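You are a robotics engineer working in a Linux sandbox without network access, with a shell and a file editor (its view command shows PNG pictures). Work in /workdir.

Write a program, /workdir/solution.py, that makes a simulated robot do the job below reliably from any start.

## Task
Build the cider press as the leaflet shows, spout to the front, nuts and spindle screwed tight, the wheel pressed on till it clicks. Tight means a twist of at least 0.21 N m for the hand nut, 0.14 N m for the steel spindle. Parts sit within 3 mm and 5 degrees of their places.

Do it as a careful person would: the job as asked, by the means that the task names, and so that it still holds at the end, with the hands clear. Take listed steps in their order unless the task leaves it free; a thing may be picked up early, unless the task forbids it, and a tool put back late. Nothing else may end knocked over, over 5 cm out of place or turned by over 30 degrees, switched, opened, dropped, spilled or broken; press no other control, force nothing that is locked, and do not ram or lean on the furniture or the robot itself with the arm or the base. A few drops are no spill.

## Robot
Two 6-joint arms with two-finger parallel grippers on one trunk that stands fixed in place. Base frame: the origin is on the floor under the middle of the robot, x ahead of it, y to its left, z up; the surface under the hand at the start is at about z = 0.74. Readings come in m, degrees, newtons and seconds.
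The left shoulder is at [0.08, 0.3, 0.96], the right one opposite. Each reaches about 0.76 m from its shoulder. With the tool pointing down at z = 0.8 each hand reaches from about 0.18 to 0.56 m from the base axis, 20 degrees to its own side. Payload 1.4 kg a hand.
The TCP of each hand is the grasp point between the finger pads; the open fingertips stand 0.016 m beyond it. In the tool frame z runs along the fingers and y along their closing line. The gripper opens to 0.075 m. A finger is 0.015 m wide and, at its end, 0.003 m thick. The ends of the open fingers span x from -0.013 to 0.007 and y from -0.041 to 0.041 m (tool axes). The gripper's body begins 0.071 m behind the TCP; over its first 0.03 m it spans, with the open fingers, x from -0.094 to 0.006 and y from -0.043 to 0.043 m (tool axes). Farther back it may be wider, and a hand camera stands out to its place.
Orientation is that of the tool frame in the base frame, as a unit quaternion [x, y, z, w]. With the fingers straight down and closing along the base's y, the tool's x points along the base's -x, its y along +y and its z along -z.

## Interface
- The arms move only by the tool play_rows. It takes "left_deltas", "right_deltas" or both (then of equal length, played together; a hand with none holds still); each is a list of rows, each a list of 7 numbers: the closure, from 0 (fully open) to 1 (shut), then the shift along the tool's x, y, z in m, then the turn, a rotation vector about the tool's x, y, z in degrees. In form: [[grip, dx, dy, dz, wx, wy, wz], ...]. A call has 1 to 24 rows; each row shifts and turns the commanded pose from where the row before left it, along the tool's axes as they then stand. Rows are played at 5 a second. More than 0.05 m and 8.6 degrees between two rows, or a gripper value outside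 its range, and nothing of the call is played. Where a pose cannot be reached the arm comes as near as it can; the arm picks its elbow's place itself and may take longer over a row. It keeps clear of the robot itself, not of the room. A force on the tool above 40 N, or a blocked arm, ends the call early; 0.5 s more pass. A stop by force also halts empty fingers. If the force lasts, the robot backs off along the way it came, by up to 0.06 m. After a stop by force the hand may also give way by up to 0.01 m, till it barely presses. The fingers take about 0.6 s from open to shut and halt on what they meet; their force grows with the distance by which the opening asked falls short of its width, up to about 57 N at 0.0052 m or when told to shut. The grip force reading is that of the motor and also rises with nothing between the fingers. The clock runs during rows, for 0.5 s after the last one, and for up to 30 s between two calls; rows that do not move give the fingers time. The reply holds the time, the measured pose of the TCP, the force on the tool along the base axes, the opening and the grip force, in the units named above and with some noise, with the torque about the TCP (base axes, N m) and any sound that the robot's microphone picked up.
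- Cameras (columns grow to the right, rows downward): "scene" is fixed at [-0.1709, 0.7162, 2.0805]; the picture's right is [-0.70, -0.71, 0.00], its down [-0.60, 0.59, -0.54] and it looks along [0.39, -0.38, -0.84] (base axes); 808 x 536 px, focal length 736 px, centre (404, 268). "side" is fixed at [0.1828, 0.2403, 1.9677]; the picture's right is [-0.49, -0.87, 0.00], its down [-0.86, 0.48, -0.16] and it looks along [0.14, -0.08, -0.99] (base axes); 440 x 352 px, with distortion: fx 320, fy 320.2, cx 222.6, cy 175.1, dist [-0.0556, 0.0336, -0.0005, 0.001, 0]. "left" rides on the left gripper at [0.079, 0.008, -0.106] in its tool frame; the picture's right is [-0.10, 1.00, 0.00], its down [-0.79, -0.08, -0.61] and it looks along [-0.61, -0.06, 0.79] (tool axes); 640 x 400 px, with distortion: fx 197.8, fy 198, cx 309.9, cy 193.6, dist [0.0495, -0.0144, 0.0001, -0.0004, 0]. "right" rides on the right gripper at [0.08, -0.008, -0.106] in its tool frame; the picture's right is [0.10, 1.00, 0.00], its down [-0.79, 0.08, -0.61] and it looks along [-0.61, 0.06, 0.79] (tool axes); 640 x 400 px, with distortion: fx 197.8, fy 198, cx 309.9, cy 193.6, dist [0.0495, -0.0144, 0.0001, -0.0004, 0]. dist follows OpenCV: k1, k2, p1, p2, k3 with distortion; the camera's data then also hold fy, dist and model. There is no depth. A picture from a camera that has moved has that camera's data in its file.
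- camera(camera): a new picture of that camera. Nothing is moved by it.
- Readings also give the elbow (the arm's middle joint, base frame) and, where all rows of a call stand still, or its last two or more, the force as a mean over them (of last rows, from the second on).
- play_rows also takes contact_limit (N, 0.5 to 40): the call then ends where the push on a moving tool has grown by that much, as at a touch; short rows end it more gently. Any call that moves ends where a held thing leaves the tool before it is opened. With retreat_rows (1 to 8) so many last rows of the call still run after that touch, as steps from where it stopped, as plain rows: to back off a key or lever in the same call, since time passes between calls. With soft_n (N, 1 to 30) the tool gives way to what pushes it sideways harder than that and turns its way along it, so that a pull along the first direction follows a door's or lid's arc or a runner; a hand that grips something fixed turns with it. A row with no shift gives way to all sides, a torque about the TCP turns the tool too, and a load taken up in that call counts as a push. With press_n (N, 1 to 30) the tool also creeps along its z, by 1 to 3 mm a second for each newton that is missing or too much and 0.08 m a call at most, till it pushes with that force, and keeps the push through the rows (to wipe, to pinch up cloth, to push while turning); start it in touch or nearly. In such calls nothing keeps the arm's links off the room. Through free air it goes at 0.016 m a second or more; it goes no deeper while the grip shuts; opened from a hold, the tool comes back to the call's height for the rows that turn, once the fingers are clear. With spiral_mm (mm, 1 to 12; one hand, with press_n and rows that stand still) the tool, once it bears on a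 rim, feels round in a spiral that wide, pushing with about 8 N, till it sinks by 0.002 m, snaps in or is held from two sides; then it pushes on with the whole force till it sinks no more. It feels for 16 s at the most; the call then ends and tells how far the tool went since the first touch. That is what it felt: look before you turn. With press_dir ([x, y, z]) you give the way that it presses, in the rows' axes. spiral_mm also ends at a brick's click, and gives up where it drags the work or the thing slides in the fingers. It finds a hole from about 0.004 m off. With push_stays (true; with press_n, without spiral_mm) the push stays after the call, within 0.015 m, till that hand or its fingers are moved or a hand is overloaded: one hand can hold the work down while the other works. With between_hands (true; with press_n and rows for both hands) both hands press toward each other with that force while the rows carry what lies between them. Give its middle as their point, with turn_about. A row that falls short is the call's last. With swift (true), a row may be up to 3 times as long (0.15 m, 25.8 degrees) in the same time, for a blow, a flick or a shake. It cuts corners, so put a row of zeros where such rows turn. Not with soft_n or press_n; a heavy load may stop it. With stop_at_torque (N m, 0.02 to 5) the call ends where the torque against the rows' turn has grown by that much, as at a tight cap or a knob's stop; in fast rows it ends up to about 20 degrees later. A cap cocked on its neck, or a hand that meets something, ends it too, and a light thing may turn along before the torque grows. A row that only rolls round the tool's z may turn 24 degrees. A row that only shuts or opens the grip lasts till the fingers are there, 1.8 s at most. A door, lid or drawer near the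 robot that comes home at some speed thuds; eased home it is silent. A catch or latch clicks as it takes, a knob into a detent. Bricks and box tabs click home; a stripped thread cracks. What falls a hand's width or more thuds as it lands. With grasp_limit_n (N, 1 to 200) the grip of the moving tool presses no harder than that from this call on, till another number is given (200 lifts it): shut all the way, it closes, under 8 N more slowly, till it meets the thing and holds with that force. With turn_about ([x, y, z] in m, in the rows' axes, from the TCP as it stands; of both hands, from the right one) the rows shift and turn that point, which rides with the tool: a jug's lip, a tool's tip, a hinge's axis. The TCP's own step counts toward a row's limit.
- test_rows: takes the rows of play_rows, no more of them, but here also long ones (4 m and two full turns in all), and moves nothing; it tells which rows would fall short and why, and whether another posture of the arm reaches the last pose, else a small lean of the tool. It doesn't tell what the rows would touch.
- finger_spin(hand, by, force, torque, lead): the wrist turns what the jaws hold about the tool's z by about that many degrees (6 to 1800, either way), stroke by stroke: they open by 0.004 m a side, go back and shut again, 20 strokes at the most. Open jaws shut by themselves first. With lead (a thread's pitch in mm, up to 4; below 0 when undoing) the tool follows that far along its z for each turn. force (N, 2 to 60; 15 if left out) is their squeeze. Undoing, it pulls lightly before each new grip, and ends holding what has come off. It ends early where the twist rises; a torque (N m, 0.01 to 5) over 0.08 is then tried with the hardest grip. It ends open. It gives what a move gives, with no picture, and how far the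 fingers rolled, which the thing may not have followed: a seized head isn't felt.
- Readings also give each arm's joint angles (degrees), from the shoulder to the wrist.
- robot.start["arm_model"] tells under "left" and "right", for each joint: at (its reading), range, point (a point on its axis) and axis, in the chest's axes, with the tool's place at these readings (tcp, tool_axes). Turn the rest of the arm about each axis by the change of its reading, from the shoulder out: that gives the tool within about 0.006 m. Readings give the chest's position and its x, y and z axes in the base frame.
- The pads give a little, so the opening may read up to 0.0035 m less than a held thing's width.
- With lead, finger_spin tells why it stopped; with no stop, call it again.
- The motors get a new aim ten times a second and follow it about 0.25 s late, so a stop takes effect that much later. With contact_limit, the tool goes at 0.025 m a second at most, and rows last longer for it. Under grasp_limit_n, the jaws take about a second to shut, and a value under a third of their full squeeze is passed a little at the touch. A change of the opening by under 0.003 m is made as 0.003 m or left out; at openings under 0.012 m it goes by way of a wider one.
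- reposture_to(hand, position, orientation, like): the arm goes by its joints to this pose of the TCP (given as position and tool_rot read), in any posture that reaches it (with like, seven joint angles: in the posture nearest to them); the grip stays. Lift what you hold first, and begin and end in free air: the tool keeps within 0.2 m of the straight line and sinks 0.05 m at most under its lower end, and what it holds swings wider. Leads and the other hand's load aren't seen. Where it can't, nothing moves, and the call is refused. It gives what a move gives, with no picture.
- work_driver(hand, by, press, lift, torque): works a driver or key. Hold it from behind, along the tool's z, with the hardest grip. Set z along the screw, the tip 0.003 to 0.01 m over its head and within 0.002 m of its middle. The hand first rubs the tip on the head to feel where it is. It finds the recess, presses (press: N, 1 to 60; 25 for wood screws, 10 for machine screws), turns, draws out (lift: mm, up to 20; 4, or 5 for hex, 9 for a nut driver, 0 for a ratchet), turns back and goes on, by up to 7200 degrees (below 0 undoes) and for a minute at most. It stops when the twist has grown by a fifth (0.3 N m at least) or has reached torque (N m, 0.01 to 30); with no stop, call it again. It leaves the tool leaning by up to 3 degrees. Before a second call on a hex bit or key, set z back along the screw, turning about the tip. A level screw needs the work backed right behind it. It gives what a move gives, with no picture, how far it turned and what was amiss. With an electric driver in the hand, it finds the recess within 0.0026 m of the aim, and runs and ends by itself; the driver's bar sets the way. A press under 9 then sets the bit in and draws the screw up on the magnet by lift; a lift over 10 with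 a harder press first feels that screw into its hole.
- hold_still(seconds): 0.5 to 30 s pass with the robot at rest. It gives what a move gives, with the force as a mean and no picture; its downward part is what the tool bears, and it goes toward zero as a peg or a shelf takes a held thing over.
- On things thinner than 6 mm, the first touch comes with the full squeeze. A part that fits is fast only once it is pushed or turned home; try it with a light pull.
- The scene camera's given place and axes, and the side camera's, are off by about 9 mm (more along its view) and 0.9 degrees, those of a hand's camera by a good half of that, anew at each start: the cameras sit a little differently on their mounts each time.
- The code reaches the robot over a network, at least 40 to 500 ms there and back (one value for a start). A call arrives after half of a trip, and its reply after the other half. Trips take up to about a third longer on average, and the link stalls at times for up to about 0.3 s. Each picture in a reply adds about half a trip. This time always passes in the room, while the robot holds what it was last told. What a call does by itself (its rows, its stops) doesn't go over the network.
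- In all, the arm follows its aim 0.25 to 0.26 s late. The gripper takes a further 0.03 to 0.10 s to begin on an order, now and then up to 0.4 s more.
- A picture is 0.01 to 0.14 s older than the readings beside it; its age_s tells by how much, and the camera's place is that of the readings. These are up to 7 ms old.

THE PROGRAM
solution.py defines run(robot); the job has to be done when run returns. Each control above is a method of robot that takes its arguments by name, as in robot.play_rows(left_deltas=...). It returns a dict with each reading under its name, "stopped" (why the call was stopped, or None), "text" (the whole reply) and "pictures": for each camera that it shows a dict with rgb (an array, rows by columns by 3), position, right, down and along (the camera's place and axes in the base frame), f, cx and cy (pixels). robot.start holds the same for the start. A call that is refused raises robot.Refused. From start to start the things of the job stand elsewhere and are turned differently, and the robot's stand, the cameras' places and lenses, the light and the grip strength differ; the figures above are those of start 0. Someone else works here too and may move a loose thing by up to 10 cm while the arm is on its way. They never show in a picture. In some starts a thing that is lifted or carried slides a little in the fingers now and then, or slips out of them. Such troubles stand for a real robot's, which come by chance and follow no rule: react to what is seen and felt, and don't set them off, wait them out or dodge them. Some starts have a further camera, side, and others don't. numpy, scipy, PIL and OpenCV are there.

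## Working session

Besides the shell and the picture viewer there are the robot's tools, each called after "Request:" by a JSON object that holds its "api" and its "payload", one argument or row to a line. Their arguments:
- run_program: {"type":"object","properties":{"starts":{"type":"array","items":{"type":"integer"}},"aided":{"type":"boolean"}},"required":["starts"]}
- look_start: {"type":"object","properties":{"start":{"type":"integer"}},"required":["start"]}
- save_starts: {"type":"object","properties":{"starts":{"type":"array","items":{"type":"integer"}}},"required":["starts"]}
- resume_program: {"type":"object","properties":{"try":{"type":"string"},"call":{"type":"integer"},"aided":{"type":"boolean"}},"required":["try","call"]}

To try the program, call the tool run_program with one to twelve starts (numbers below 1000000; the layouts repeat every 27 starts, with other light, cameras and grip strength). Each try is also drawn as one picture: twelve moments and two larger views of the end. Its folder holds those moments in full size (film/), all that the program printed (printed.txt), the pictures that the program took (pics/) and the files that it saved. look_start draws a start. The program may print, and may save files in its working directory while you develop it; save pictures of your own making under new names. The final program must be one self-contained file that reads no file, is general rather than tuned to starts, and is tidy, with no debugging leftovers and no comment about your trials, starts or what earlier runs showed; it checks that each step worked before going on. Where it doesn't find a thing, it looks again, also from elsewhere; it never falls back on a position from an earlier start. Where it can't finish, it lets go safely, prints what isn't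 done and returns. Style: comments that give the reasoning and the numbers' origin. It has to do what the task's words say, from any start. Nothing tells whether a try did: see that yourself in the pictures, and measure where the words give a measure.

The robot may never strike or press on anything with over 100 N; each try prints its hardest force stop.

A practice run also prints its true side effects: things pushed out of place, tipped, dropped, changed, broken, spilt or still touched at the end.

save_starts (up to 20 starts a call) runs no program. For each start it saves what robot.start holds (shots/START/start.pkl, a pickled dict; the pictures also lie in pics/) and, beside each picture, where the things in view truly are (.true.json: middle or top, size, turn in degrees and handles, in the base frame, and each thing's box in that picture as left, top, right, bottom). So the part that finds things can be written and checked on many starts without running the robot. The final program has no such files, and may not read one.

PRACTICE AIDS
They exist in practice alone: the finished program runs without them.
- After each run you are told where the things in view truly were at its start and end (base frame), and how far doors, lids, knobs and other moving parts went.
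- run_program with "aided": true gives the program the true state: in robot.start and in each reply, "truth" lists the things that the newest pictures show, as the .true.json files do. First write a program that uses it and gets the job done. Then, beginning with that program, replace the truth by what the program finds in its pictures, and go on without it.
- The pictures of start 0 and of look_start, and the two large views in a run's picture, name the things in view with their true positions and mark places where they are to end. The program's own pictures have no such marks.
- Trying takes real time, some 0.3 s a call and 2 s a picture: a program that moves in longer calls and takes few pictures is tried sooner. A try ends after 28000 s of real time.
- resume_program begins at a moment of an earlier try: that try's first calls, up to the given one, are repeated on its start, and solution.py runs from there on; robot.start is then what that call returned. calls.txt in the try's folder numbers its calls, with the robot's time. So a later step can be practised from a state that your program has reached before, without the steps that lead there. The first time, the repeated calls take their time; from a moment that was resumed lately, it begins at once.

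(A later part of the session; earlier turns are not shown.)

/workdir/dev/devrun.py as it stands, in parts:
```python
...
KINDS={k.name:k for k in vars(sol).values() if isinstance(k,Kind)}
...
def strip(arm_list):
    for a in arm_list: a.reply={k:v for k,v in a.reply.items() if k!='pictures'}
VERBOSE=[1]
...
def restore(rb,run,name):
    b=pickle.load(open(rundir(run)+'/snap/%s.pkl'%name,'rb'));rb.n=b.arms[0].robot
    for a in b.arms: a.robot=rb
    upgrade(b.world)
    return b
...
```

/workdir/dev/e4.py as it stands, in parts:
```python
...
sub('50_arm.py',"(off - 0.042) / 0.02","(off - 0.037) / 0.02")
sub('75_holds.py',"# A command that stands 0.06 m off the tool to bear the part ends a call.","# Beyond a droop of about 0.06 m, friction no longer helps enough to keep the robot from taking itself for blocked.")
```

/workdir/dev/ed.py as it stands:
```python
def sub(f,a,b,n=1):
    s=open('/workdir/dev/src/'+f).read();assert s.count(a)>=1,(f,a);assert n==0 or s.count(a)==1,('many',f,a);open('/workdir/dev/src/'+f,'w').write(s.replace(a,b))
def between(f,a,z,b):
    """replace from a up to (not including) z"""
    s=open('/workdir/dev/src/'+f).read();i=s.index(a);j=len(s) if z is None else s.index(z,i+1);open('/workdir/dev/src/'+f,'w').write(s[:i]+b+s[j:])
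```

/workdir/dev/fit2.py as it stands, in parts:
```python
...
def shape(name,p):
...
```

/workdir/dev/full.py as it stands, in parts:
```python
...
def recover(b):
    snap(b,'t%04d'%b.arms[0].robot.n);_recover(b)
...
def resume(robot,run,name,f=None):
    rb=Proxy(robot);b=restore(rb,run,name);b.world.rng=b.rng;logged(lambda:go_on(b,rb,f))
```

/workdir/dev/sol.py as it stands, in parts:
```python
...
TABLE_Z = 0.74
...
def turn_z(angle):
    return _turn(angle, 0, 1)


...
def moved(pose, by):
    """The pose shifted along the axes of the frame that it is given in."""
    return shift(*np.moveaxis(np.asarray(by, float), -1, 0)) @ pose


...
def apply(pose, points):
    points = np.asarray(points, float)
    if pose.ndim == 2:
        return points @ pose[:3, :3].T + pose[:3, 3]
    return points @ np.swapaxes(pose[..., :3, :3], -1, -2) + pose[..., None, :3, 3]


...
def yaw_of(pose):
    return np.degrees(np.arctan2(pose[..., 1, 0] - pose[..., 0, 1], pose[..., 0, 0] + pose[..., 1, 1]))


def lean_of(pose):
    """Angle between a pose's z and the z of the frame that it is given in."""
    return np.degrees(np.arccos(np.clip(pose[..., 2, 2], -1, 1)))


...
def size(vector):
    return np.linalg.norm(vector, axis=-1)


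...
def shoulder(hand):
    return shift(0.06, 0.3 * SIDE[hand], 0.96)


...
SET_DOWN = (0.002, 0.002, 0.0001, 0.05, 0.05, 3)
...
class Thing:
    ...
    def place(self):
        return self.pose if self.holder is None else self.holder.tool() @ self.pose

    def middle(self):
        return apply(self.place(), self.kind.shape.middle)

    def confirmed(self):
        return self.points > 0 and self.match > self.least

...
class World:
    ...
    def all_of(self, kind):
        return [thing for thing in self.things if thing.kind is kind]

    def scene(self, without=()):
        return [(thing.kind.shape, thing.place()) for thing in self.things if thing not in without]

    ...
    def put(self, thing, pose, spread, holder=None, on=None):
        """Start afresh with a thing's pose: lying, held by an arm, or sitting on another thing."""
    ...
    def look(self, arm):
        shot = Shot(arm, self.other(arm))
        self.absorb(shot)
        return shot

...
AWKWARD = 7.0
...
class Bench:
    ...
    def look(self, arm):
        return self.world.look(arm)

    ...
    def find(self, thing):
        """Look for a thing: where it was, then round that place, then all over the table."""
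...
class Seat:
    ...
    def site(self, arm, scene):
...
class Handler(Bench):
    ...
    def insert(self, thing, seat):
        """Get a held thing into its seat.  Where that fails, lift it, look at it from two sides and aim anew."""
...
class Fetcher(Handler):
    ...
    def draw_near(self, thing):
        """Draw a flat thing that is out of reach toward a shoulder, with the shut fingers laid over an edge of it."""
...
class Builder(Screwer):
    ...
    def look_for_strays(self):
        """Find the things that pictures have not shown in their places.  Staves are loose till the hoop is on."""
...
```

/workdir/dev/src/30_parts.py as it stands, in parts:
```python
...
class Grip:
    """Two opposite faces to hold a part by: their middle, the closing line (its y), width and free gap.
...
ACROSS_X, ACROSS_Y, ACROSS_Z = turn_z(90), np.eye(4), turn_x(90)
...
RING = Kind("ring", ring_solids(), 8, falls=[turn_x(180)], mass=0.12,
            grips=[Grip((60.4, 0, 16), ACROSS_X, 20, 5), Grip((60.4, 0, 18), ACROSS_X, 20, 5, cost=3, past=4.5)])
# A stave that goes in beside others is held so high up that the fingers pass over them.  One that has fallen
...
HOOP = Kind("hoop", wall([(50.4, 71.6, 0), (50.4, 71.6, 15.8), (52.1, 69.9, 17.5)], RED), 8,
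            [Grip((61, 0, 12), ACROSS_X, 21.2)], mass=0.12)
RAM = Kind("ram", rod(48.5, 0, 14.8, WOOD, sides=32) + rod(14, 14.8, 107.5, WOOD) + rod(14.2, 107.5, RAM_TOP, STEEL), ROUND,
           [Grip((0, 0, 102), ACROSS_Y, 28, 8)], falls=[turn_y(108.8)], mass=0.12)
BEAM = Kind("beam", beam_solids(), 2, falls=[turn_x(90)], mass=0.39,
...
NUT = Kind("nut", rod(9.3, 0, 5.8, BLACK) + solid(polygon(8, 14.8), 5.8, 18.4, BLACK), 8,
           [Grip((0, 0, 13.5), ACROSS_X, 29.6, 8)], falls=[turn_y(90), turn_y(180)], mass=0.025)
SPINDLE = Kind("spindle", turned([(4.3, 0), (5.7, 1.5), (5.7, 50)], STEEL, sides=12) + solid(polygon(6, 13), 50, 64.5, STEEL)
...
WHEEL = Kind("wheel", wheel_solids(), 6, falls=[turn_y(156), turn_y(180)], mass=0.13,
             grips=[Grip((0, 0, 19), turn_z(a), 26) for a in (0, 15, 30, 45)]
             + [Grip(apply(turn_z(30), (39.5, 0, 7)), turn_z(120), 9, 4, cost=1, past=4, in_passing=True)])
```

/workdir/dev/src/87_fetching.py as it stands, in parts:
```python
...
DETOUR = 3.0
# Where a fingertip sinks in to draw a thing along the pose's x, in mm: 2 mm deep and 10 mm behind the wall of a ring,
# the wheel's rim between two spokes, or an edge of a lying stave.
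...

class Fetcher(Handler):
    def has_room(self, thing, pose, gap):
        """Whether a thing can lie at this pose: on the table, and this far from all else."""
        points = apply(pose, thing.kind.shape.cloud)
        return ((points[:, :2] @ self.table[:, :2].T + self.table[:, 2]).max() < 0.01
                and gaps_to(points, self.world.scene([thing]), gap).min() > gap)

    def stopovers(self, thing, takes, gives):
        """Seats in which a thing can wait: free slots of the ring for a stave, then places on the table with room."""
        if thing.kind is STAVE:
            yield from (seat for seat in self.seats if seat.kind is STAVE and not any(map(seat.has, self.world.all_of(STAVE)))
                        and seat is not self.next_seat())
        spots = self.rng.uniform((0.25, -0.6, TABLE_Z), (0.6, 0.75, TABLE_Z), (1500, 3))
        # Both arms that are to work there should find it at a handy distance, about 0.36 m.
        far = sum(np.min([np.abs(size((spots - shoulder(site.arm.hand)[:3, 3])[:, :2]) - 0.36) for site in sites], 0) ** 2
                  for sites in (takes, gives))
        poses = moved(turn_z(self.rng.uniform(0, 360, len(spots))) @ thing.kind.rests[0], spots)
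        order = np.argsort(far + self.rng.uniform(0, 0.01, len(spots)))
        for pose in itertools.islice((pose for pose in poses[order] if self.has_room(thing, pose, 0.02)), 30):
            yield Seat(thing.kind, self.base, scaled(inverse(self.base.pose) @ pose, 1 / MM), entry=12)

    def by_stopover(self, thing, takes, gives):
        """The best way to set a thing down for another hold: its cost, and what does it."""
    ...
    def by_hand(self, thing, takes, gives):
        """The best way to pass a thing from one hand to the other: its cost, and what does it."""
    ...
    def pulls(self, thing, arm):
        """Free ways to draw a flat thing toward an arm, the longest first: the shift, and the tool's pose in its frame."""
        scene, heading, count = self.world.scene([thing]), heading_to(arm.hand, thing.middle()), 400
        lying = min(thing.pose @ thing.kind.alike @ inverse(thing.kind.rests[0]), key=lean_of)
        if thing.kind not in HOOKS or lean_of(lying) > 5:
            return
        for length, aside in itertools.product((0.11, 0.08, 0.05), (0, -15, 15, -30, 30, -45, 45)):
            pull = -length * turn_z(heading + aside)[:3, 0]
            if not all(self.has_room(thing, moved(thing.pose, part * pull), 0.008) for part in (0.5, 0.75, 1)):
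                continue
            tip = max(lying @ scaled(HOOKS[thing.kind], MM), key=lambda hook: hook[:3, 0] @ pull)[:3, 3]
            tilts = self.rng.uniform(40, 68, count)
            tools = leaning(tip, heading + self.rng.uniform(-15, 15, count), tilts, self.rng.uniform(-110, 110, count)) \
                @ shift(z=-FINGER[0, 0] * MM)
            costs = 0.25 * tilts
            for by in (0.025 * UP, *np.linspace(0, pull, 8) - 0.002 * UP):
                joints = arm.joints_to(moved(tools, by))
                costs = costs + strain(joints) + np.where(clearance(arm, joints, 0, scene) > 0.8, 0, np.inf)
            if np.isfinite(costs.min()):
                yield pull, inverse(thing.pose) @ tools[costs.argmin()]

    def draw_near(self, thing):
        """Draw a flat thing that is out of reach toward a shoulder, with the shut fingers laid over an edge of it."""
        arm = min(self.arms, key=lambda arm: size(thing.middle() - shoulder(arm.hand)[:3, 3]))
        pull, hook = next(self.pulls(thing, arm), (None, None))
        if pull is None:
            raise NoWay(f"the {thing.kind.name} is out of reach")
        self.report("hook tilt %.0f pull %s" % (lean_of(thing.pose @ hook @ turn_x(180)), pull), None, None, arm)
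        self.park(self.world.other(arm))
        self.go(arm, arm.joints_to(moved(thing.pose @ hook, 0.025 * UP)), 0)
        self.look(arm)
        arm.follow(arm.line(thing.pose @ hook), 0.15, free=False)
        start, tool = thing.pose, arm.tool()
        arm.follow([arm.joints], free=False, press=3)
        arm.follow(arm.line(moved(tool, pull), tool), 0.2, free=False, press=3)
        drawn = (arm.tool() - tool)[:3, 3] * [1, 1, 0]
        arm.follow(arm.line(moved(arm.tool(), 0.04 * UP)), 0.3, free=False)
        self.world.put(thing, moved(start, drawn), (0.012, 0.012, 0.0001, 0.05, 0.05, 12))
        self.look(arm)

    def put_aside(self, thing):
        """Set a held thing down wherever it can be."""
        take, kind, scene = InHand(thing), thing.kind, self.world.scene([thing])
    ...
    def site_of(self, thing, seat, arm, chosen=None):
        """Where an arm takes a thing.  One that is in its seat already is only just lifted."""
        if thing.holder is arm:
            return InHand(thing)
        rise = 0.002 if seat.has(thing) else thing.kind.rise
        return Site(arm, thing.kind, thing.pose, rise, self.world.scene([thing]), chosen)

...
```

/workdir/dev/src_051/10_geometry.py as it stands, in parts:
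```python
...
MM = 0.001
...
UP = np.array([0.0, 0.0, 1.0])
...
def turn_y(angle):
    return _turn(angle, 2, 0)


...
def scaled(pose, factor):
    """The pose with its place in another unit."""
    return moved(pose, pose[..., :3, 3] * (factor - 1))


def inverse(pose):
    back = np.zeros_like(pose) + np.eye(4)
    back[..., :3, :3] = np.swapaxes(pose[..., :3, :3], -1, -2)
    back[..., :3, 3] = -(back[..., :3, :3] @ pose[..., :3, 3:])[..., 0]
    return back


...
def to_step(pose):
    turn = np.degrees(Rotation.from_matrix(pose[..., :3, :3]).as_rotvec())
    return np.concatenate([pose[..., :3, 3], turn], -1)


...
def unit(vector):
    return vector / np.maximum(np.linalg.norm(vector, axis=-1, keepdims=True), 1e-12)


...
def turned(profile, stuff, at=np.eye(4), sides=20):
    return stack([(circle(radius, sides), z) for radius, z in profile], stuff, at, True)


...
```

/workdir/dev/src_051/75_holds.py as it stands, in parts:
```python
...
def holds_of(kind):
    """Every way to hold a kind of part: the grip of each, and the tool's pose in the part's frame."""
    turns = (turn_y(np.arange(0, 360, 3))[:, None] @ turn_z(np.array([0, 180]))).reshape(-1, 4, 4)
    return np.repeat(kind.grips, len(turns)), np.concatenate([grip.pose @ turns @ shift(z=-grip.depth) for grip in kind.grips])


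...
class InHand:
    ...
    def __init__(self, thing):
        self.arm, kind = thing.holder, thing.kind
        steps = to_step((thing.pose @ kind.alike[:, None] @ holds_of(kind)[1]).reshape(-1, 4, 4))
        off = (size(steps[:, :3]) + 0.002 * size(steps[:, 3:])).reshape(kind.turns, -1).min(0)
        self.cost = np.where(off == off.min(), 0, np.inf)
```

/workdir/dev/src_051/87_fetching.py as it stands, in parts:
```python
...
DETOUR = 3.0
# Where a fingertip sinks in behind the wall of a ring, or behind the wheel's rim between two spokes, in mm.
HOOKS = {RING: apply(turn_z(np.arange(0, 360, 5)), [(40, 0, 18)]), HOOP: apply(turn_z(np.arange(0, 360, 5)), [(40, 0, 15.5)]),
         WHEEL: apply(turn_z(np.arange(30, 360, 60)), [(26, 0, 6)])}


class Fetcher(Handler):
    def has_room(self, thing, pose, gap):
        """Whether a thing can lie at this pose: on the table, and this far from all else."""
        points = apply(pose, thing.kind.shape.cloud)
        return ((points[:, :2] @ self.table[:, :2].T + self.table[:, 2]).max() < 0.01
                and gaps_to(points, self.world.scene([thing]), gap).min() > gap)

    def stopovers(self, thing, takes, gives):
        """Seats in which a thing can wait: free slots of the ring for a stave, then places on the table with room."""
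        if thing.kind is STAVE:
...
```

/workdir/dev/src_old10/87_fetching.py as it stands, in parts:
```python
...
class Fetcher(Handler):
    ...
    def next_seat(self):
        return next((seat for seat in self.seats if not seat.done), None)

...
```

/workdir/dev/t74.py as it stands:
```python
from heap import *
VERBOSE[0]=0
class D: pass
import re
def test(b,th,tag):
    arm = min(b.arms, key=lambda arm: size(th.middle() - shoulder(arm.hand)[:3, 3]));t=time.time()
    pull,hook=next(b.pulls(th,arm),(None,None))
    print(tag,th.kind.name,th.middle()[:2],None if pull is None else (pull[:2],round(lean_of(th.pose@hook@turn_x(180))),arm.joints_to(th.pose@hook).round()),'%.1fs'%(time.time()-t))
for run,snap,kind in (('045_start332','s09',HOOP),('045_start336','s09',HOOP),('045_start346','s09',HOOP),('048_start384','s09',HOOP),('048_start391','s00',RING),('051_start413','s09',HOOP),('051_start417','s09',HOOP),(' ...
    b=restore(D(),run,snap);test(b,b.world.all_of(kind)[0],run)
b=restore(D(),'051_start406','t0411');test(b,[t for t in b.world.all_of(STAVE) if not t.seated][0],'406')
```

```bash
cd /workdir/dev; python - <<'E'
from ed import *
sub('87_fetching.py','''(0.012, 0.012, 0.0001, 0.05, 0.05, 12))
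        self.look(arm)
''','''(0.012, 0.012, 0.0001, 0.05, 0.05, 12))
        self.look(arm)
        if not thing.confirmed():
            self.find(thing)
''')
E
python build.py
cat > t75.py <<'E'
from heap import *
import sys
VERBOSE[0]=0
class D: pass
Bench.report=lambda b,tag,*a:None
part=int(sys.argv[1]);names=sys.argv[2].split(',')
SN={'pan':'survey','ring':'s00','hoop':'s09','ram':'s10','beam':'s11','nut':'s13','spindle':'s14','wheel':'s15'}
for name in names:
 kind=KINDS[name]
 for pi,rest in enumerate([kind.rests[0]]+list(kind.falls)):
  res=[];rng=np.random.default_rng(pi)
  for k,run in enumerate('409 412 413 415 417 419 421 422 423 424 426 409'.split()):
    b=restore(D(),'051_start'+run,SN[name]);th=[t for t in b.world.all_of(kind) if not t.seated][0];seat=b.next_seat();start=th.middle()
    while True:
        p=start+(seat.pose()[:3,3]-start)*rng.uniform(0,1)+rng.normal(0,.07,3);p[2]=TABLE_Z
        pose=turn_z(rng.uniform(0,360))@rest;pose=moved(pose,p-apply(pose,kind.shape.middle)*[1,1,0])
        if b.has_room(th,pose,.002): break
    if k%2!=part: continue
    b.world.put(th,pose,SET_DOWN);t=time.time()
    sites=[b.site_of(th,seat,a) for a in b.arms];gives=[seat.site(a,b.world.scene([th])) for a in b.arms]
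    d=min((s.cost+g.cost).min() for s,g in zip(sites,gives))
    takes=[s for s in sites if np.isfinite(s.cost.min())];gives=[g for g in gives if np.isfinite(g.cost.min())]
    h=s_=np.inf;how='d%.0f'%d
    if d>2*AWKWARD and takes:
        s_=b.by_stopover(th,takes,gives)[0];how='s%.0f'%s_
        if min(s_,d)>2*AWKWARD: h=b.by_hand(th,takes,gives)[0];how='h%.0f'%h if h<s_ else how
    if np.isinf(min(d,h,s_)):
        arm=min(b.arms, key=lambda arm: size(th.middle() - shoulder(arm.hand)[:3, 3]))
        how=('pull' if next(b.pulls(th,arm),None) else 'NO')+'(%.2f %.2f r%.2f %s)'%(*th.middle()[:2],size((th.middle()-shoulder(arm.hand)[:3,3])[:2]),'takes' if takes else '')
    res.append(how)
  print(name,'lean %.0f'%lean_of(rest),*res,flush=True)
E
(timeout 560 python t75.py 0 nut,spindle,wheel,ram,beam,hoop,ring,pan > ../tmp/o0.txt 2>&1 & timeout 560 python t75.py 1 nut,spindle,wheel,ram,beam,hoop,ring,pan > ../tmp/o1.txt 2>&1; wait); cat ../tmp/o0.txt ../tmp/o1.txt | sort
```

```text
beam lean 0 d5 h8 NO(0.65 0.20 r0.60 ) NO(0.37 0.13 r0.35 ) d1 h8
beam lean 0 h8 h9 h7 h8 h9 h9
beam lean 90 d4 d5 d5 d4 d5 d6
beam lean 90 d5 d5 d7 d5 d4 d4
hoop lean 0 d1 h6 h6 d1 d2 d4
hoop lean 0 d3 h6 h5 d1 s6 d4
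nut lean 0 d1 d1 d1 d1 d1 d1
nut lean 0 d1 d2 d1 d0 d0 d1
nut lean 180 NO(0.41 0.38 r0.36 ) NO(0.55 0.30 r0.49 ) NO(0.52 0.48 r0.50 ) NO(0.45 0.50 r0.44 ) NO(0.45 0.39 r0.40 ) NO(0.43 0.47 r0.40 )
nut lean 180 NO(0.46 0.34 r0.40 ) NO(0.63 0.21 r0.58 ) NO(0.78 0.07 r0.76 ) NO(0.39 0.31 r0.33 ) NO(0.33 0.30 r0.27 ) NO(0.53 0.32 r0.47 )
nut lean 90 d1 d2 NO(0.54 0.29 r0.48 takes) d1 d1 d2
nut lean 90 d1 d8 NO(0.72 0.25 r0.66 ) d3 d1 NO(0.58 0.30 r0.52 takes)
pan lean 0 d1 d1 d0 d2 d0 d0
pan lean 0 d1 h5 s5 d0 d0 d1
ram lean 0 d1 d2 d2 d1 d1 d2
ram lean 0 d2 d2 d2 d1 d1 d2
ram lean 109 NO(0.59 -0.19 r0.54 takes) NO(0.67 -0.19 r0.62 ) h13 NO(0.67 -0.34 r0.61 ) s6 d12
ram lean 109 h7 NO(0.65 -0.36 r0.59 takes) NO(0.64 -0.29 r0.58 takes) d1 NO(0.45 -0.33 r0.39 ) NO(0.65 -0.23 r0.59 takes)
ring lean 0 d0 d2 d2 d0 d0 d1
ring lean 0 d1 d1 d1 d1 d1 d1
ring lean 180 NO(0.55 0.48 r0.52 ) NO(0.70 0.24 r0.64 ) NO(0.71 0.31 r0.65 ) NO(0.59 0.42 r0.54 ) NO(0.51 0.33 r0.45 ) NO(0.63 0.39 r0.58 )
ring lean 180 NO(0.62 0.32 r0.56 ) NO(0.73 0.30 r0.67 ) NO(0.68 0.33 r0.62 ) NO(0.55 0.36 r0.50 ) NO(0.64 0.48 r0.61 ) NO(0.58 0.36 r0.52 )
spindle lean 81 d2 s9 d6 d2 d1 NO(0.66 -0.13 r0.62 )
spindle lean 81 d6 d6 d5 d2 s6 d2
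wheel lean 0 d1 d10 d3 d1 d1 d1
wheel lean 0 d1 h18 pull(0.75 0.23 r0.69 takes) d1 d1 d1
wheel lean 156 NO(0.65 0.34 r0.59 ) h14 h11 h8 h16 h12
wheel lean 156 h10 h12 h15 h6 h6 h14
wheel lean 180 h10 NO(0.71 0.36 r0.66 ) h16 h7 h5 h10
wheel lean 180 h10 h13 NO(0.67 0.51 r0.64 ) h8 h16 h11
```

```bash
cd /workdir/runs; for d in 037* 040* 045* 048* 051*; do python3 - "$d" <<'E'
import sys,re
d=sys.argv[1]
try: L=open(d+'/log.txt').read().splitlines()
except: sys.exit()
out=[]
for i,l in enumerate(L):
    if l.startswith('While') and ('left the tool' in l or 'slipped' in l):
        kind=l.split()[3].rstrip(':');f=None;pre=''
        for m in L[i-1:max(i-40,0):-1]:
            if m.strip().startswith(('take','hover','down','look','cross','left')): pre=m.split()[0];break
        for m in L[i+1:i+200]:
            if m.strip().startswith('find') and 'True' in m: f=' '.join(m.split()[2:10]);break
            if m.startswith('-- fit'): f='in place';break
        out.append((kind,pre,'thud' in L[i-1],f))
for o in out: print(d[:3],d[9:],*o)
E
done | sort -k3,3
```

```text
040 191 beam take False 0.94 [0.41 0.09 0.75] tilt 0 True 687
040 209 hoop take False 0.94 [ 0.66 -0.24 0.75] tilt 0 True
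051 412 hoop take False 0.94 [ 0.64 -0.08 0.75] tilt 0 False
051 419 hoop take False in place
051 422 nut take False 0.79 [0.37 0.23 0.75] tilt 90 False True
037 164 pan take False None
037 164 pan take False in place
048 404 pan take False in place
040 192 ram take False 0.92 [ 0.56 -0.44 0.8 ] tilt 0
045 332 ram take False in place
045 361 ram take True 0.91 [ 0.81 -0.39 0.8 ] tilt 0
048 381 ram take True 0.92 [ 0.67 -0.16 0.8 ] tilt 0
051 419 ring take False in place
040 192 spindle take False 0.63 [ 0.43 -0.4 0.75] tilt 83 True
045 348 spindle take False in place
051 422 spindle take False 0.45 [ 0.47 -0.18 0.75] tilt 83 False
037 177 stave take True 0.91 [ 0.52 -0.39 0.74] tilt 89 True
045 334 stave take False in place
045 334 stave take False in place
045 361 stave take False in place
048 380 stave take False None
048 387 stave take False in place
051 406 stave take True 0.62 [0.59 0.33 0.75] tilt 89 False True
037 176 wheel take False 0.91 [0.64 0.54 0.75] tilt 0 True 2295
040 189 wheel take True 0.92 [0.59 0.41 0.75] tilt 0 True 1638
048 381 wheel take False 0.90 [0.58 0.52 0.75] tilt 0 True 1602
048 402 wheel take True 0.91 [0.61 0.43 0.75] tilt 0 True 1514
051 412 wheel take True 0.91 [0.69 0.33 0.75] tilt 0 False True
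```

```bash
cd /workdir/dev; sed -n '/^class Shape/,$p' src/10_geometry.py | head -90
```

```text
class Shape:
    """Solids with their planes (to cast rays at and to keep clear of) and their edges (to find in pictures)."""

    def __init__(self, solids):
        self.solids = solids
        most = max(rings[1:, :, 0].size for rings, _, _ in solids) + 2
        self.normals = np.zeros((len(solids), most, 3))
        self.offsets = np.ones((len(solids), most))
        self.stuff = np.array([stuff for _, stuff, _ in solids])
        self.lumps = [rings.reshape(-1, 3) for rings, _, _ in solids]
        self.corners = np.vstack(self.lumps)
        self.middles = np.array([corners.mean(0) for corners in self.lumps])
        self.radii = np.array([size(corners - corners.mean(0)).max() for corners in self.lumps])
        self.middle = (self.corners.min(0) + self.corners.max(0)) / 2
        self.half = self.corners.max(0) - self.middle
        self.radius = size(self.corners - self.middle).max()
        edges, first = [], 0
        for index, (rings, _, smooth) in enumerate(solids):
            after = np.roll(rings, -1, 1)
            caps = np.cross(rings - rings[:, :1], after - rings[:, :1]).sum(1)[[0, -1]]
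            normals = unit(np.vstack([caps, *np.cross(after[1:] - rings[:-1], rings[1:] - after[:-1])]))
            centres = np.vstack([rings.mean(1)[[0, -1]], *(rings[:-1] + rings[1:] + after[:-1] + after[1:]) / 4])
            normals *= np.sign(((centres - self.middles[index]) * normals).sum(1))[:, None]
            self.normals[index, :len(normals)] = normals
            self.offsets[index, :len(normals)] = (normals * centres).sum(1)
            count = rings.shape[1]
            corner = first + np.arange(len(rings) * count).reshape(-1, count)
            side = corner[:-1] - first + 2
            below, above = np.vstack([np.zeros(count, int), side]), np.vstack([side, np.ones(count, int)])
            # Columns: two corners, the solid, two faces, and whether it shows only in outline.
            for columns in ((corner, np.roll(corner, -1, 1), index, below, above,
                             (normals[below] * normals[above]).sum(-1) > 0.5),
                            (corner[:-1], corner[1:], index, side, np.roll(side, 1, 1), smooth and count > 4)):
                edges.append(np.stack(np.broadcast_arrays(*columns), -1).reshape(-1, 6))
            first += corner.size
        self.edges = np.vstack(edges).astype(int)

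    def cast(self, origin, rays):
        """For unit rays from one origin: those that hit, with distance, stuff and normal, nearest last."""

        def passes(middles, radii, chosen):
            along = chosen @ (middles - origin).T
            return (((middles - origin) ** 2).sum(-1) - along ** 2 < radii ** 2) & (along > -radii)

        near = np.flatnonzero(passes(self.middle, self.radius, rays))
        ray, index = np.nonzero(passes(self.middles, self.radii, rays[near]))
        ray = near[ray]
        slope = np.einsum("nfi,ni->nf", self.normals[index], rays[ray])
        slope[np.abs(slope) < 1e-9] = 1e-9
        reach = (self.offsets - self.normals @ origin)[index] / slope
        enter = np.where(slope < 0, reach, -np.inf)
        face, enter = enter.argmax(1), enter.max(1)
        hits = np.flatnonzero((enter > 0) & (enter < np.where(slope > 0, reach, np.inf).min(1)))
        hits = hits[np.argsort(-enter[hits])]
        return ray[hits], enter[hits], self.stuff[index[hits]], self.normals[index[hits], face[hits]]

    def distances(self, points, within):
        """Distance of each point from the shape; infinite where it is surely over `within`."""
        found = np.full(len(points), np.inf)
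        near = np.flatnonzero((np.abs(points - self.middle) - self.half).max(1) < within)
        apart = (points[near] ** 2).sum(1)[:, None] - 2 * points[near] @ self.middles.T + (self.middles ** 2).sum(1)
        point, index = np.nonzero(apart < (self.radii + within[near, None]) ** 2)
        beyond = np.einsum("nfi,ni->nf", self.normals[index], points[near[point]]) - self.offsets[index]
        caps, sides = beyond[:, :2].max(1), beyond[:, 2:].max(1)
        np.minimum.at(found, near[point], np.where(np.minimum(caps, sides) > 0, np.hypot(caps, sides),
                                                   np.maximum(caps, sides)))
        return found

    def edges_from(self, origin):
        """Corner pairs of the edges that may show from this point."""
        facing = self.normals @ origin > self.offsets
        one, other = (facing[self.edges[:, 2], self.edges[:, k]] for k in (3, 4))
        return self.edges[np.where(self.edges[:, 5] > 0, one != other, one | other), :2]

    def cloud(self):
        """Evenly spread points of the shape, which stand for it while it is carried."""
        rng = np.random.default_rng(0)
        points = np.vstack([self.corners] + [rng.dirichlet(np.full(len(corners), 0.08), 30 + int(1e5 * r * r)) @ corners
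                                             for corners, r in zip(self.lumps, self.radii)])
        apart, chosen = size(points - self.middle) + 1, []
        while len(chosen) < 130 and apart.max() > 8 * MM:
            chosen.append(apart.argmax())
            apart = np.minimum(apart, size(points - points[chosen[-1]]))
        return points[chosen]


def gaps_to(points, scene, within):
    """Distance of each point from the nearest shape of a scene, which is a list of (shape, pose)."""
    return np.min([shape.distances(apply(inverse(pose), points), np.full(len(points), within)) for shape, pose in scene], 0)
```

```bash
cd /workdir/dev; python - <<'E'
from ed import *
between('87_fetching.py','# Where a fingertip sinks in','\n\nclass Fetcher','''# Where a fingertip sinks in behind the wall of a ring, or behind the wheel's rim between two spokes, in mm.
HOOKS = {RING: apply(turn_z(np.arange(0, 360, 5)), (40, 0, 18)), HOOP: apply(turn_z(np.arange(0, 360, 5)), (40, 0, 15.5)),
         WHEEL: apply(turn_z(np.arange(30, 360, 60)), (25, 0, 7))}


def hook_of(thing, way):
    """Where a fingertip sinks in to draw a thing this way: 2 mm deep and 10 mm behind its near wall, or else its far edge."""
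    if thing.kind in HOOKS and lean_of(thing.pose) < 5:
        return max(apply(thing.pose, HOOKS[thing.kind] * MM), key=lambda tip: tip @ way)
    axes = np.array([way, np.cross(UP, way), UP])
    along, across, up = axes @ (apply(thing.pose, thing.kind.shape.cloud) - thing.middle()).T
    edge = (along - up + 2 * np.abs(across)).argmin()
    return thing.middle() + (along[edge] - 0.01, 0, up[edge] - 0.002) @ axes
''')
sub('87_fetching.py','''        lying = min(thing.pose @ thing.kind.alike @ inverse(thing.kind.rests[0]), key=lean_of)
        if thing.kind not in HOOKS or lean_of(lying) > 5:
            return
''','''        # What stands higher than a nut on its side would rather tip than slide.
        if apply(thing.pose, thing.kind.shape.corners)[:, 2].max() > TABLE_Z + 0.035:
            return
''')
sub('87_fetching.py','''            tip = max(lying @ scaled(HOOKS[thing.kind], MM), key=lambda hook: hook[:3, 0] @ pull)[:3, 3]
            tilts = self.rng.uniform(40, 68, count)
''','''            tip, tilts = hook_of(thing, unit(pull)), self.rng.uniform(40, 68, count)
''')
sub('75_holds.py','''        self.arm, kind = thing.holder, thing.kind
        steps = to_step((thing.pose @ kind.alike[:, None] @ holds_of(kind)[1]).reshape(-1, 4, 4))
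        off = (size(steps[:, :3]) + 0.002 * size(steps[:, 3:])).reshape(kind.turns, -1).min(0)
''','''        self.arm, (grips, holds) = thing.holder, holds_of(thing.kind)
        steps = to_step((thing.pose @ thing.kind.alike[:, None] @ holds).reshape(-1, 4, 4))
        off = (size(steps[:, :3]) + 0.002 * size(steps[:, 3:])).reshape(-1, len(holds)).min(0) + (grips != self.arm.grip)
''')
sub('30_parts.py','''            grips=[Grip((60.4, 0, 16), ACROSS_X, 20, 5), Grip((60.4, 0, 18), ACROSS_X, 20, 5, cost=3, past=4.5)])''',
'''            grips=[Grip((60.4, 0, 16), ACROSS_X, 20, 5), Grip((60.4, 0, 18), ACROSS_X, 20, 5, cost=3, past=4.5),
                   Grip((60.4, 0, 5), ACROSS_X, 20, 5, cost=8, in_passing=True)])''')
sub('30_parts.py','''           [Grip((0, 0, 102), ACROSS_Y, 28, 8)], falls=[turn_y(108.8)], mass=0.12)''',
'''           [Grip((0, 0, 102), ACROSS_Y, 28, 8), Grip((0, 0, 55), ACROSS_Y, 28, 8, cost=8, in_passing=True)],
           falls=[turn_y(108.8)], mass=0.12)''')
sub('30_parts.py','''           [Grip((0, 0, 13.5), ACROSS_X, 29.6, 8)], falls=[turn_y(90), turn_y(180)], mass=0.025)''',
'''           [Grip((0, 0, 13.5), ACROSS_X, 29.6, 8), Grip((0, 0, 8), ACROSS_X, 29.6, 8, cost=8, past=5, in_passing=True)],
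           falls=[turn_y(90), turn_y(180)], mass=0.025)''')
sub('87_fetching.py','''        poses = moved(turn_z(self.rng.uniform(0, 360, len(spots))) @ thing.kind.rests[0], spots)
''','''        # A thing that has fallen over may also be laid down again as it lies, but better turned.
        rests = [thing.kind.rests[0]] + [fall for fall in thing.kind.falls if abs(lean_of(fall) - lean_of(thing.place())) < 10]
        poses = moved(turn_z(self.rng.uniform(0, 360, len(spots))) @ self.rng.choice(rests, len(spots)), spots)
''')
E
grep -n "def apply" -A6 src/10_geometry.py; python build.py; python t74.py;  (timeout 560 python t75.py 0 nut,spindle,wheel,ram,beam,ring > ../tmp/o0.txt 2>&1 & timeout 560 python t75.py 1 nut,spindle,wheel,ram,beam,ring > ../tmp/o1.txt 2>&1; wait); cat ../tmp/o0.txt ../tmp/o1.txt | sort
```

```text
75:def apply(pose, points):
76-    points = np.asarray(points, float)
77-    if pose.ndim == 2:
78-        return points @ pose[:3, :3].T + pose[:3, 3]
79-    return points @ np.swapaxes(pose[..., :3, :3], -1, -2) + pose[..., None, :3, 3]
80-
81-
                   ~~~~^^^^^^^^^^^^^^^^^^^^^^
                 ~~~~~~~^^^^^^^^^^^^^^^^^^^
    how=('pull' if next(b.pulls(th,arm),None) else 'NO')+'(%.2f %.2f r%.2f %s)'%(*th.middle()[:2],size((th.middle()-shoulder(arm.hand)[:3,3])[:2]),'takes' if takes else '')
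    return max(apply(thing.pose, HOOKS[thing.kind] * MM), key=lambda tip: tip @ way)
    tip, tilts = hook_of(thing, unit(pull)), self.rng.uniform(40, 68, count)
  File "/workdir/dev/sol.py", line 2376, in hook_of
  File "/workdir/dev/sol.py", line 2507, in pulls
  File "/workdir/dev/t75.py", line 29, in <module>
Traceback (most recent call last):
ValueError: The truth value of an array with more than one element is ambiguous. Use a.any() or a.all()
beam lean 0 h8 h9 h7 h8 h9 h9
beam lean 90 d5 d5 d7 d5 d4 d4
nut lean 0 d1 d1 d1 d1 d1 d1
nut lean 0 d1 d2 d1 d0 d0 d1
nut lean 180 h10 pull(0.63 0.21 r0.58 takes) NO(0.78 0.07 r0.76 ) h9 h8 h10
nut lean 180 h9 pull(0.55 0.30 r0.49 takes) pull(0.52 0.48 r0.50 takes) h9 pull(0.45 0.39 r0.40 takes) pull(0.43 0.47 r0.40 takes)
nut lean 90 d1 d2 s5 d1 d1 d2
nut lean 90 d1 d8 pull(0.72 0.25 r0.66 ) d3 d1 s5
ram lean 0 d2 d2 d2 d1 d1 d2
ram lean 109 h10 h9 h9 h9 s6 d12
ring lean 0 d1 d1 d1 d1 d1 d1
ring lean 180 h9 h10 h10 h9 h16 h9
spindle lean 81 d2 s9 d6 d2 d1 pull(0.66 -0.13 r0.62 )
spindle lean 81 d6 d6 d5 d2 s6 d2
wheel lean 0 d1 d10 d3 d1 d1 d1
wheel lean 156 NO(0.65 0.34 r0.59 ) h14 h11 h8 h16 h12
wheel lean 180 h10 h13 pull(0.67 0.51 r0.64 ) h8 h16 h11
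Traceback (most recent call last):
  File "/workdir/dev/t74.py", line 10, in <module>
    b=restore(D(),run,snap);test(b,b.world.all_of(kind)[0],run)
                            ~~~~^^^^^^^^^^^^^^^^^^^^^^^^^^^^^^^
  File "/workdir/dev/t74.py", line 7, in test
    pull,hook=next(b.pulls(th,arm),(None,None))
              ~~~~^^^^^^^^^^^^^^^^^^^^^^^^^^^^^
  File "/workdir/dev/sol.py", line 2507, in pulls
    tip, tilts = hook_of(thing, unit(pull)), self.rng.uniform(40, 68, count)
                 ~~~~~~~^^^^^^^^^^^^^^^^^^^
  File "/workdir/dev/sol.py", line 2376, in hook_of
    return max(apply(thing.pose, HOOKS[thing.kind] * MM), key=lambda tip: tip @ way)
ValueError: The truth value of an array with more than one element is ambiguous. Use a.any() or a.all()
```

```bash
cd /workdir/dev; python - <<'E'
from ed import *
sub('87_fetching.py','''HOOKS = {RING: apply(turn_z(np.arange(0, 360, 5)), (40, 0, 18)), HOOP: apply(turn_z(np.arange(0, 360, 5)), (40, 0, 15.5)),
         WHEEL: apply(turn_z(np.arange(30, 360, 60)), (25, 0, 7))}''','''HOOKS = {RING: turn_z(np.arange(0, 360, 5)) @ (40, 0, 18, 1), HOOP: turn_z(np.arange(0, 360, 5)) @ (40, 0, 15.5, 1),
         WHEEL: turn_z(np.arange(30, 360, 60)) @ (25, 0, 7, 1)}''')
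sub('87_fetching.py','HOOKS[thing.kind] * MM)','HOOKS[thing.kind][:, :3] * MM)')
sub('30_parts.py','Grip((0, 0, 8), ACROSS_X, 29.6, 8, cost=8, past=5, in_passing=True)]','Grip((0, 0, 2), ACROSS_X, 18.6, 8, cost=8, past=2.5, in_passing=True)]')
E
python build.py; python t74.py;  (timeout 560 python t75.py 0 nut > ../tmp/o0.txt 2>&1 & timeout 560 python t75.py 1 nut,spindle,wheel,ram,beam,ring > ../tmp/o1.txt 2>&1; wait); cat ../tmp/o0.txt ../tmp/o1.txt | sort; grep -n "nut" ../runs/045_start350/log.txt | grep "find\|While\|take\|direct" | head -12
```

```text
045_start332 hoop [ 0.76 -0.2 ] (array([-0.07,  0.03]), 41, array([ 5., 71., 55., 13.,  1., 82.])) 0.5s
045_start336 hoop [ 0.78 -0.12] (array([-0.11, -0.03]), 46, array([11., 74., 53.,  3., -1., 85.])) 0.5s
045_start346 hoop [ 0.75 -0.14] (array([-0.11, -0.03]), 41, array([ 17.,  69.,  61.,  12.,   2., -90.])) 0.4s
048_start384 hoop [ 0.76 -0.16] (array([-0.11, -0.02]), 41, array([ 15.,  70.,  59.,   9.,  -2., -95.])) 0.5s
048_start391 ring [0.7  0.62] (array([-0.1 , -0.05]), 43, array([25., 71., 55., 10.,  4., 90.])) 0.4s
051_start413 hoop [ 0.76 -0.2 ] (array([-0.07,  0.03]), 41, array([ 6., 71., 56., 13.,  3., 85.])) 0.5s
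051_start417 hoop [ 0.77 -0.12] (array([-0.11, -0.03]), 42, array([13., 74., 49., 11.,  6., 96.])) 0.4s
051_start423 wheel [0.67 0.66] (array([-0.09, -0.06]), 42, array([ 34.,  75.,  49.,  16.,  -2., -84.])) 0.4s
406 stave [0.59 0.33] (array([-0.1 ,  0.05]), 40, array([ 1., 55., 82.,  0.,  6., 29.])) 0.6s
beam lean 0 d5 h8 NO(0.65 0.20 r0.60 ) NO(0.37 0.13 r0.35 ) d1 h8
beam lean 90 d4 d5 d5 d4 d5 d6
nut lean 0 d1 d1 d1 d1 d1 d1
nut lean 0 d1 d2 d1 d0 d0 d1
nut lean 180 h10 h15 NO(0.78 0.07 r0.76 ) h9 h8 h9
nut lean 180 h9 h11 h13 h9 pull(0.45 0.39 r0.40 takes) h10
nut lean 90 d1 d2 s5 d1 d1 d2
nut lean 90 d1 d8 pull(0.72 0.25 r0.66 ) d3 d1 s5
ram lean 0 d1 d2 d2 d1 d1 d2
ram lean 109 s6 h9 h10 d1 s13 h15
ring lean 0 d0 d2 d2 d0 d0 d1
ring lean 180 h9 h10 h10 h9 h9 h10
spindle lean 81 d2 s9 d6 d2 d1 pull(0.66 -0.13 r0.62 )
wheel lean 0 d1 h18 pull(0.75 0.23 r0.69 takes) d1 d1 d1
wheel lean 156 h9 h12 h15 h6 h6 h14
wheel lean 180 h10 pull(0.71 0.36 r0.66 ) h16 h7 h6 h10
401:    direct nut inf 618  F [-0.1 -0.5 -0.1] w45.9   
402:While fitting the nut: the nut is out of reach.
405:    direct nut inf 621  F [ 1.   0.8 -0.2] w45.9   
406:While fitting the nut: the nut is out of reach.
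409:    direct nut inf 624  F [ 0.8 -0.4  0.4] w45.9   
410:While fitting the nut: the nut is out of reach.
```

```bash
cd /workdir/dev; ls ../runs/045_start350/snap; grep -n "^survey" ../runs/045_start350/log.txt; sed -n 385,403p ../runs/045_start350/log.txt | cut -c1-200; cat > t76.py <<'E'
from heap import *
VERBOSE[0]=0
class D: pass
b=restore(D(),'045_start350','t0618');seat=b.next_seat()
for th in b.world.all_of(NUT):
    print(th.middle(),lean_of(th.pose),th.seated,[b.site_of(th,seat,a).cost.min() for a in b.arms])
print([(t.kind.name,t.middle().round(2)) for t in b.world.things if t.kind is not STAVE])
E
python t76.py
```

```text
s00.pkl
s01.pkl
s02.pkl
s03.pkl
s04.pkl
s05.pkl
s06.pkl
s07.pkl
s08.pkl
s09.pkl
s10.pkl
s11.pkl
s12.pkl
survey.pkl
t0618.pkl
t0621.pkl
95:survey base[511 112] rack[ 358 -180] beam[344 107] hoop[ 603 -162] ring[615 486] ram[ 581 -399] wheel[493 644] cup[ 386 -377] nut[303 277] nut[303 277] pan[399 432] spindle?[ 302 -360]
    hover 608 [-1.1 0.6 48.0 | -1.9 -0.8 -0.2] F [ 0.3  0.  -3.5] w31.9 m81/211  
    down 609 [-0.8 1.2 40.3 | -1.7 0.2 -0.0] F [-1.3  0.4 -4.8] w31.9 m81/211  
    down 610 [-0.8 0.6 37.0 | -2.0 0.1 0.1] F [ 0.9  0.3 -3.9] w31.9 m81/211  
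  #611 l cam 0.4mm 0.10° (0.2s) bas79/63 bea*83/178
    look 611 [-1.0 0.2 37.1 | -2.0 0.1 0.0] F [ 0.9  0.3 -3.9] w31.9 m83/178  
    down 612 [-0.9 -0.9 27.7 | -2.0 -0.0 -0.3] F [-0.2  0.  -3.4] w31.9 m83/178  
  #613 l cam 0.6mm 0.11° (0.2s) bas84/66 bea*80/173
    look 613 [-0.3 -0.4 27.7 | -2.0 -0.1 -0.2] F [-0.2  0.  -3.4] w31.9 m80/173  
    down 614 [0.0 0.8 1.6 | -0.1 0.2 0.3] F [ 0.   0.7 -4.8] w31.9 m80/173  
  #615 l cam 0.9mm 0.18° (0.2s) bas93/75 bea*81/174
    look 615 [-0.3 -0.1 1.9 | -0.1 0.4 0.2] F [ 0.   0.7 -4.8] w31.9 m81/174  
  #618 l cam 0.7mm 0.32° (0.2s) bas90/93
    left 618 [-0.6 -0.1 -0.2 | -0.0 0.0 0.1] F [-0.1 -0.5 -0.1] w45.9 m90/169  
++ done 12 beam fails 0 at [-0.5 0.0 165.4 | -0.1 0.0 90.1] truth None
== snap s12 call 618 t 1152.1
-- fit 13 nut call 618 t 1152.1
    direct nut inf 618  F [-0.1 -0.5 -0.1] w45.9   
While fitting the nut: the nut is out of reach.
== snap t0618 call 618 t 1152.1
[0.3  0.28 0.75] 0.004261032876296099 False [np.float64(inf), np.float64(inf)]
[0.3  0.28 0.75] 0.007167357709962076 False [np.float64(inf), np.float64(inf)]
[('base', array([0.51, 0.11, 0.84])), ('rack', array([ 0.36, -0.18,  0.75])), ('beam', array([0.51, 0.11, 0.92])), ('hoop', array([0.51, 0.11, 0.87])), ('ring', array([0.51, 0.11, 0.78])), ('ram', array([0.51, 0.11, 0.83])), ('wheel', array([0.49, 0.64, 0.75])), ('cup', array([ 0.39, -0.38,  0.76])), ('nut', array([0.3 , 0.28, 0.75])), ('nut', array([0.3 , 0.28, 0.75])), ('pan', array([0.49, 0.11, 0.77])), ('spindle', array([ 0.3 , -0.36,  0.75]))]
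```

```bash
cd /workdir/dev; cat > ../solution.py <<'E'
import sys; sys.path.insert(0,'/workdir/dev')
from full import *
def f(b):
    b.look_for_strays()
    for th in (max(b.world.all_of(NUT),key=lambda t:t.middle()[1]),b.world.all_of(SPINDLE)[0],b.world.all_of(HOOP)[0]):
        print(th.kind.name,'at',th.middle(),yaw_of(th.pose))
        try: b.draw_near(th);print('after',th.middle(),yaw_of(th.pose),th.match,th.points)
        except Trouble as e: print('trouble',e);b.recover()
    raise RuntimeError('dev stop')
def run(robot): resume(robot,'051_start423','survey',f)
E
```

```text
(no output)
```

Request:
{"api": "resume_program", "payload": {
  "try": "051_start423",
  "call": 72
}}

```text
start 423: the program ran to its end; ended at 162 s after 24 calls; force stops 0; side effects: none; picture: runs/057_start423/film.png
truly, at the start (base frame, m): juice pan middle [0.49, 0.472, 0.752], turned -180.0 degrees; slotted ring middle [0.687, 0.44, 0.75], turned 90.0 degrees; oak stave middle [0.403, -0.047, 0.798], turned -93.0 degrees; oak stave middle [0.401, -0.1, 0.798], turned -93.0 degrees; oak stave middle [0.398, -0.154, 0.798], turned -93.0 degrees; oak stave middle [0.395, -0.208, 0.798], turned -93.0 degrees; oak stave middle [0.453, -0.049, 0.798], turned -93.0 degrees; oak stave middle [0.45, -0.103, 0.798], turned -93.0 degrees; oak stave middle [0.448, -0.157, 0.798], turned -93.0 degrees; oak stave middle [0.445, -0.211, 0.798], turned -93.0 degrees; top hoop middle [0.695, -0.196, 0.749], turned -141.0 degrees; wooden ram middle [0.597, -0.398, 0.798], turned -102.0 degrees; cross beam middle [0.437, 0.141, 0.751], turned -95.0 degrees; hand nut middle [0.444, 0.589, 0.749], turned -51.0 degrees; hand nut middle [0.391, 0.318, 0.749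], turned -83.0 degrees; steel spindle middle [0.482, -0.435, 0.751], turned -49.0 degrees
truly, at the end (base frame, m): juice pan middle [0.49, 0.472, 0.752], turned -180.0 degrees; slotted ring middle [0.687, 0.44, 0.75], turned 90.0 degrees; oak stave middle [0.403, -0.047, 0.798], turned -93.0 degrees; oak stave middle [0.401, -0.1, 0.798], turned -93.0 degrees; oak stave middle [0.398, -0.154, 0.798], turned -93.0 degrees; oak stave middle [0.395, -0.208, 0.798], turned -93.0 degrees; oak stave middle [0.453, -0.049, 0.798], turned -93.0 degrees; oak stave middle [0.45, -0.103, 0.798], turned -93.0 degrees; oak stave middle [0.448, -0.157, 0.798], turned -93.0 degrees; oak stave middle [0.445, -0.211, 0.798], turned -93.0 degrees; top hoop middle [0.605, -0.239, 0.749], turned -136.0 degrees; wooden ram middle [0.597, -0.398, 0.798], turned -102.0 degrees; cross beam middle [0.437, 0.141, 0.751], turned -95.0 degrees; hand nut middle [0.444, 0.589, 0.749], turned -51.0 degrees; hand nut middle [0.391, 0.318, 0.749], turned -83.0 degrees; steel spindle middle [0.482, -0.435, 0.751], turned -49.0 degrees
    raise RuntimeError('dev stop') | RuntimeError: dev stop | RESULT done 0 failures [] time 40 wait 38 robot 162 calls 96 rss 111
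```

```bash
cd /workdir/dev; cat ../runs/057_start423/log.txt | cut -c1-200
```

```text
  #75 r cam 0.7mm 0.24° (0.2s) 
nut at [0.45 0.59 0.75] -0.6462222104524143
trouble the nut is out of reach
== snap t0075 call 75 t 117.0
spindle at [ 0.49 -0.44  0.75] -47.81008597102204
trouble the spindle is out of reach
== snap t0080 call 80 t 125.7
hoop at [ 0.7  -0.2   0.75] 39.4928787920267
    hook tilt 40 pull [-0.1  -0.04 -0.  ] 85  F [ 1.3  0.  -0.3] w75.0   
  #88 r cam 1.9mm 0.24° (0.1s) bas100/41
  #94 r cam 1.0mm 0.19° (0.1s) bas100/13
after [ 0.61 -0.24  0.75] 43.68629481628015 1.0 235
Traceback (most recent call last):
  File "/workdir/dev/full.py", line 34, in go_on
    if f: f(b)
          ~^^^
  File "solution.py", line 9, in f
    raise RuntimeError('dev stop')
RuntimeError: dev stop
RESULT done 0 failures [] time 40 wait 38 robot 162 calls 96
```

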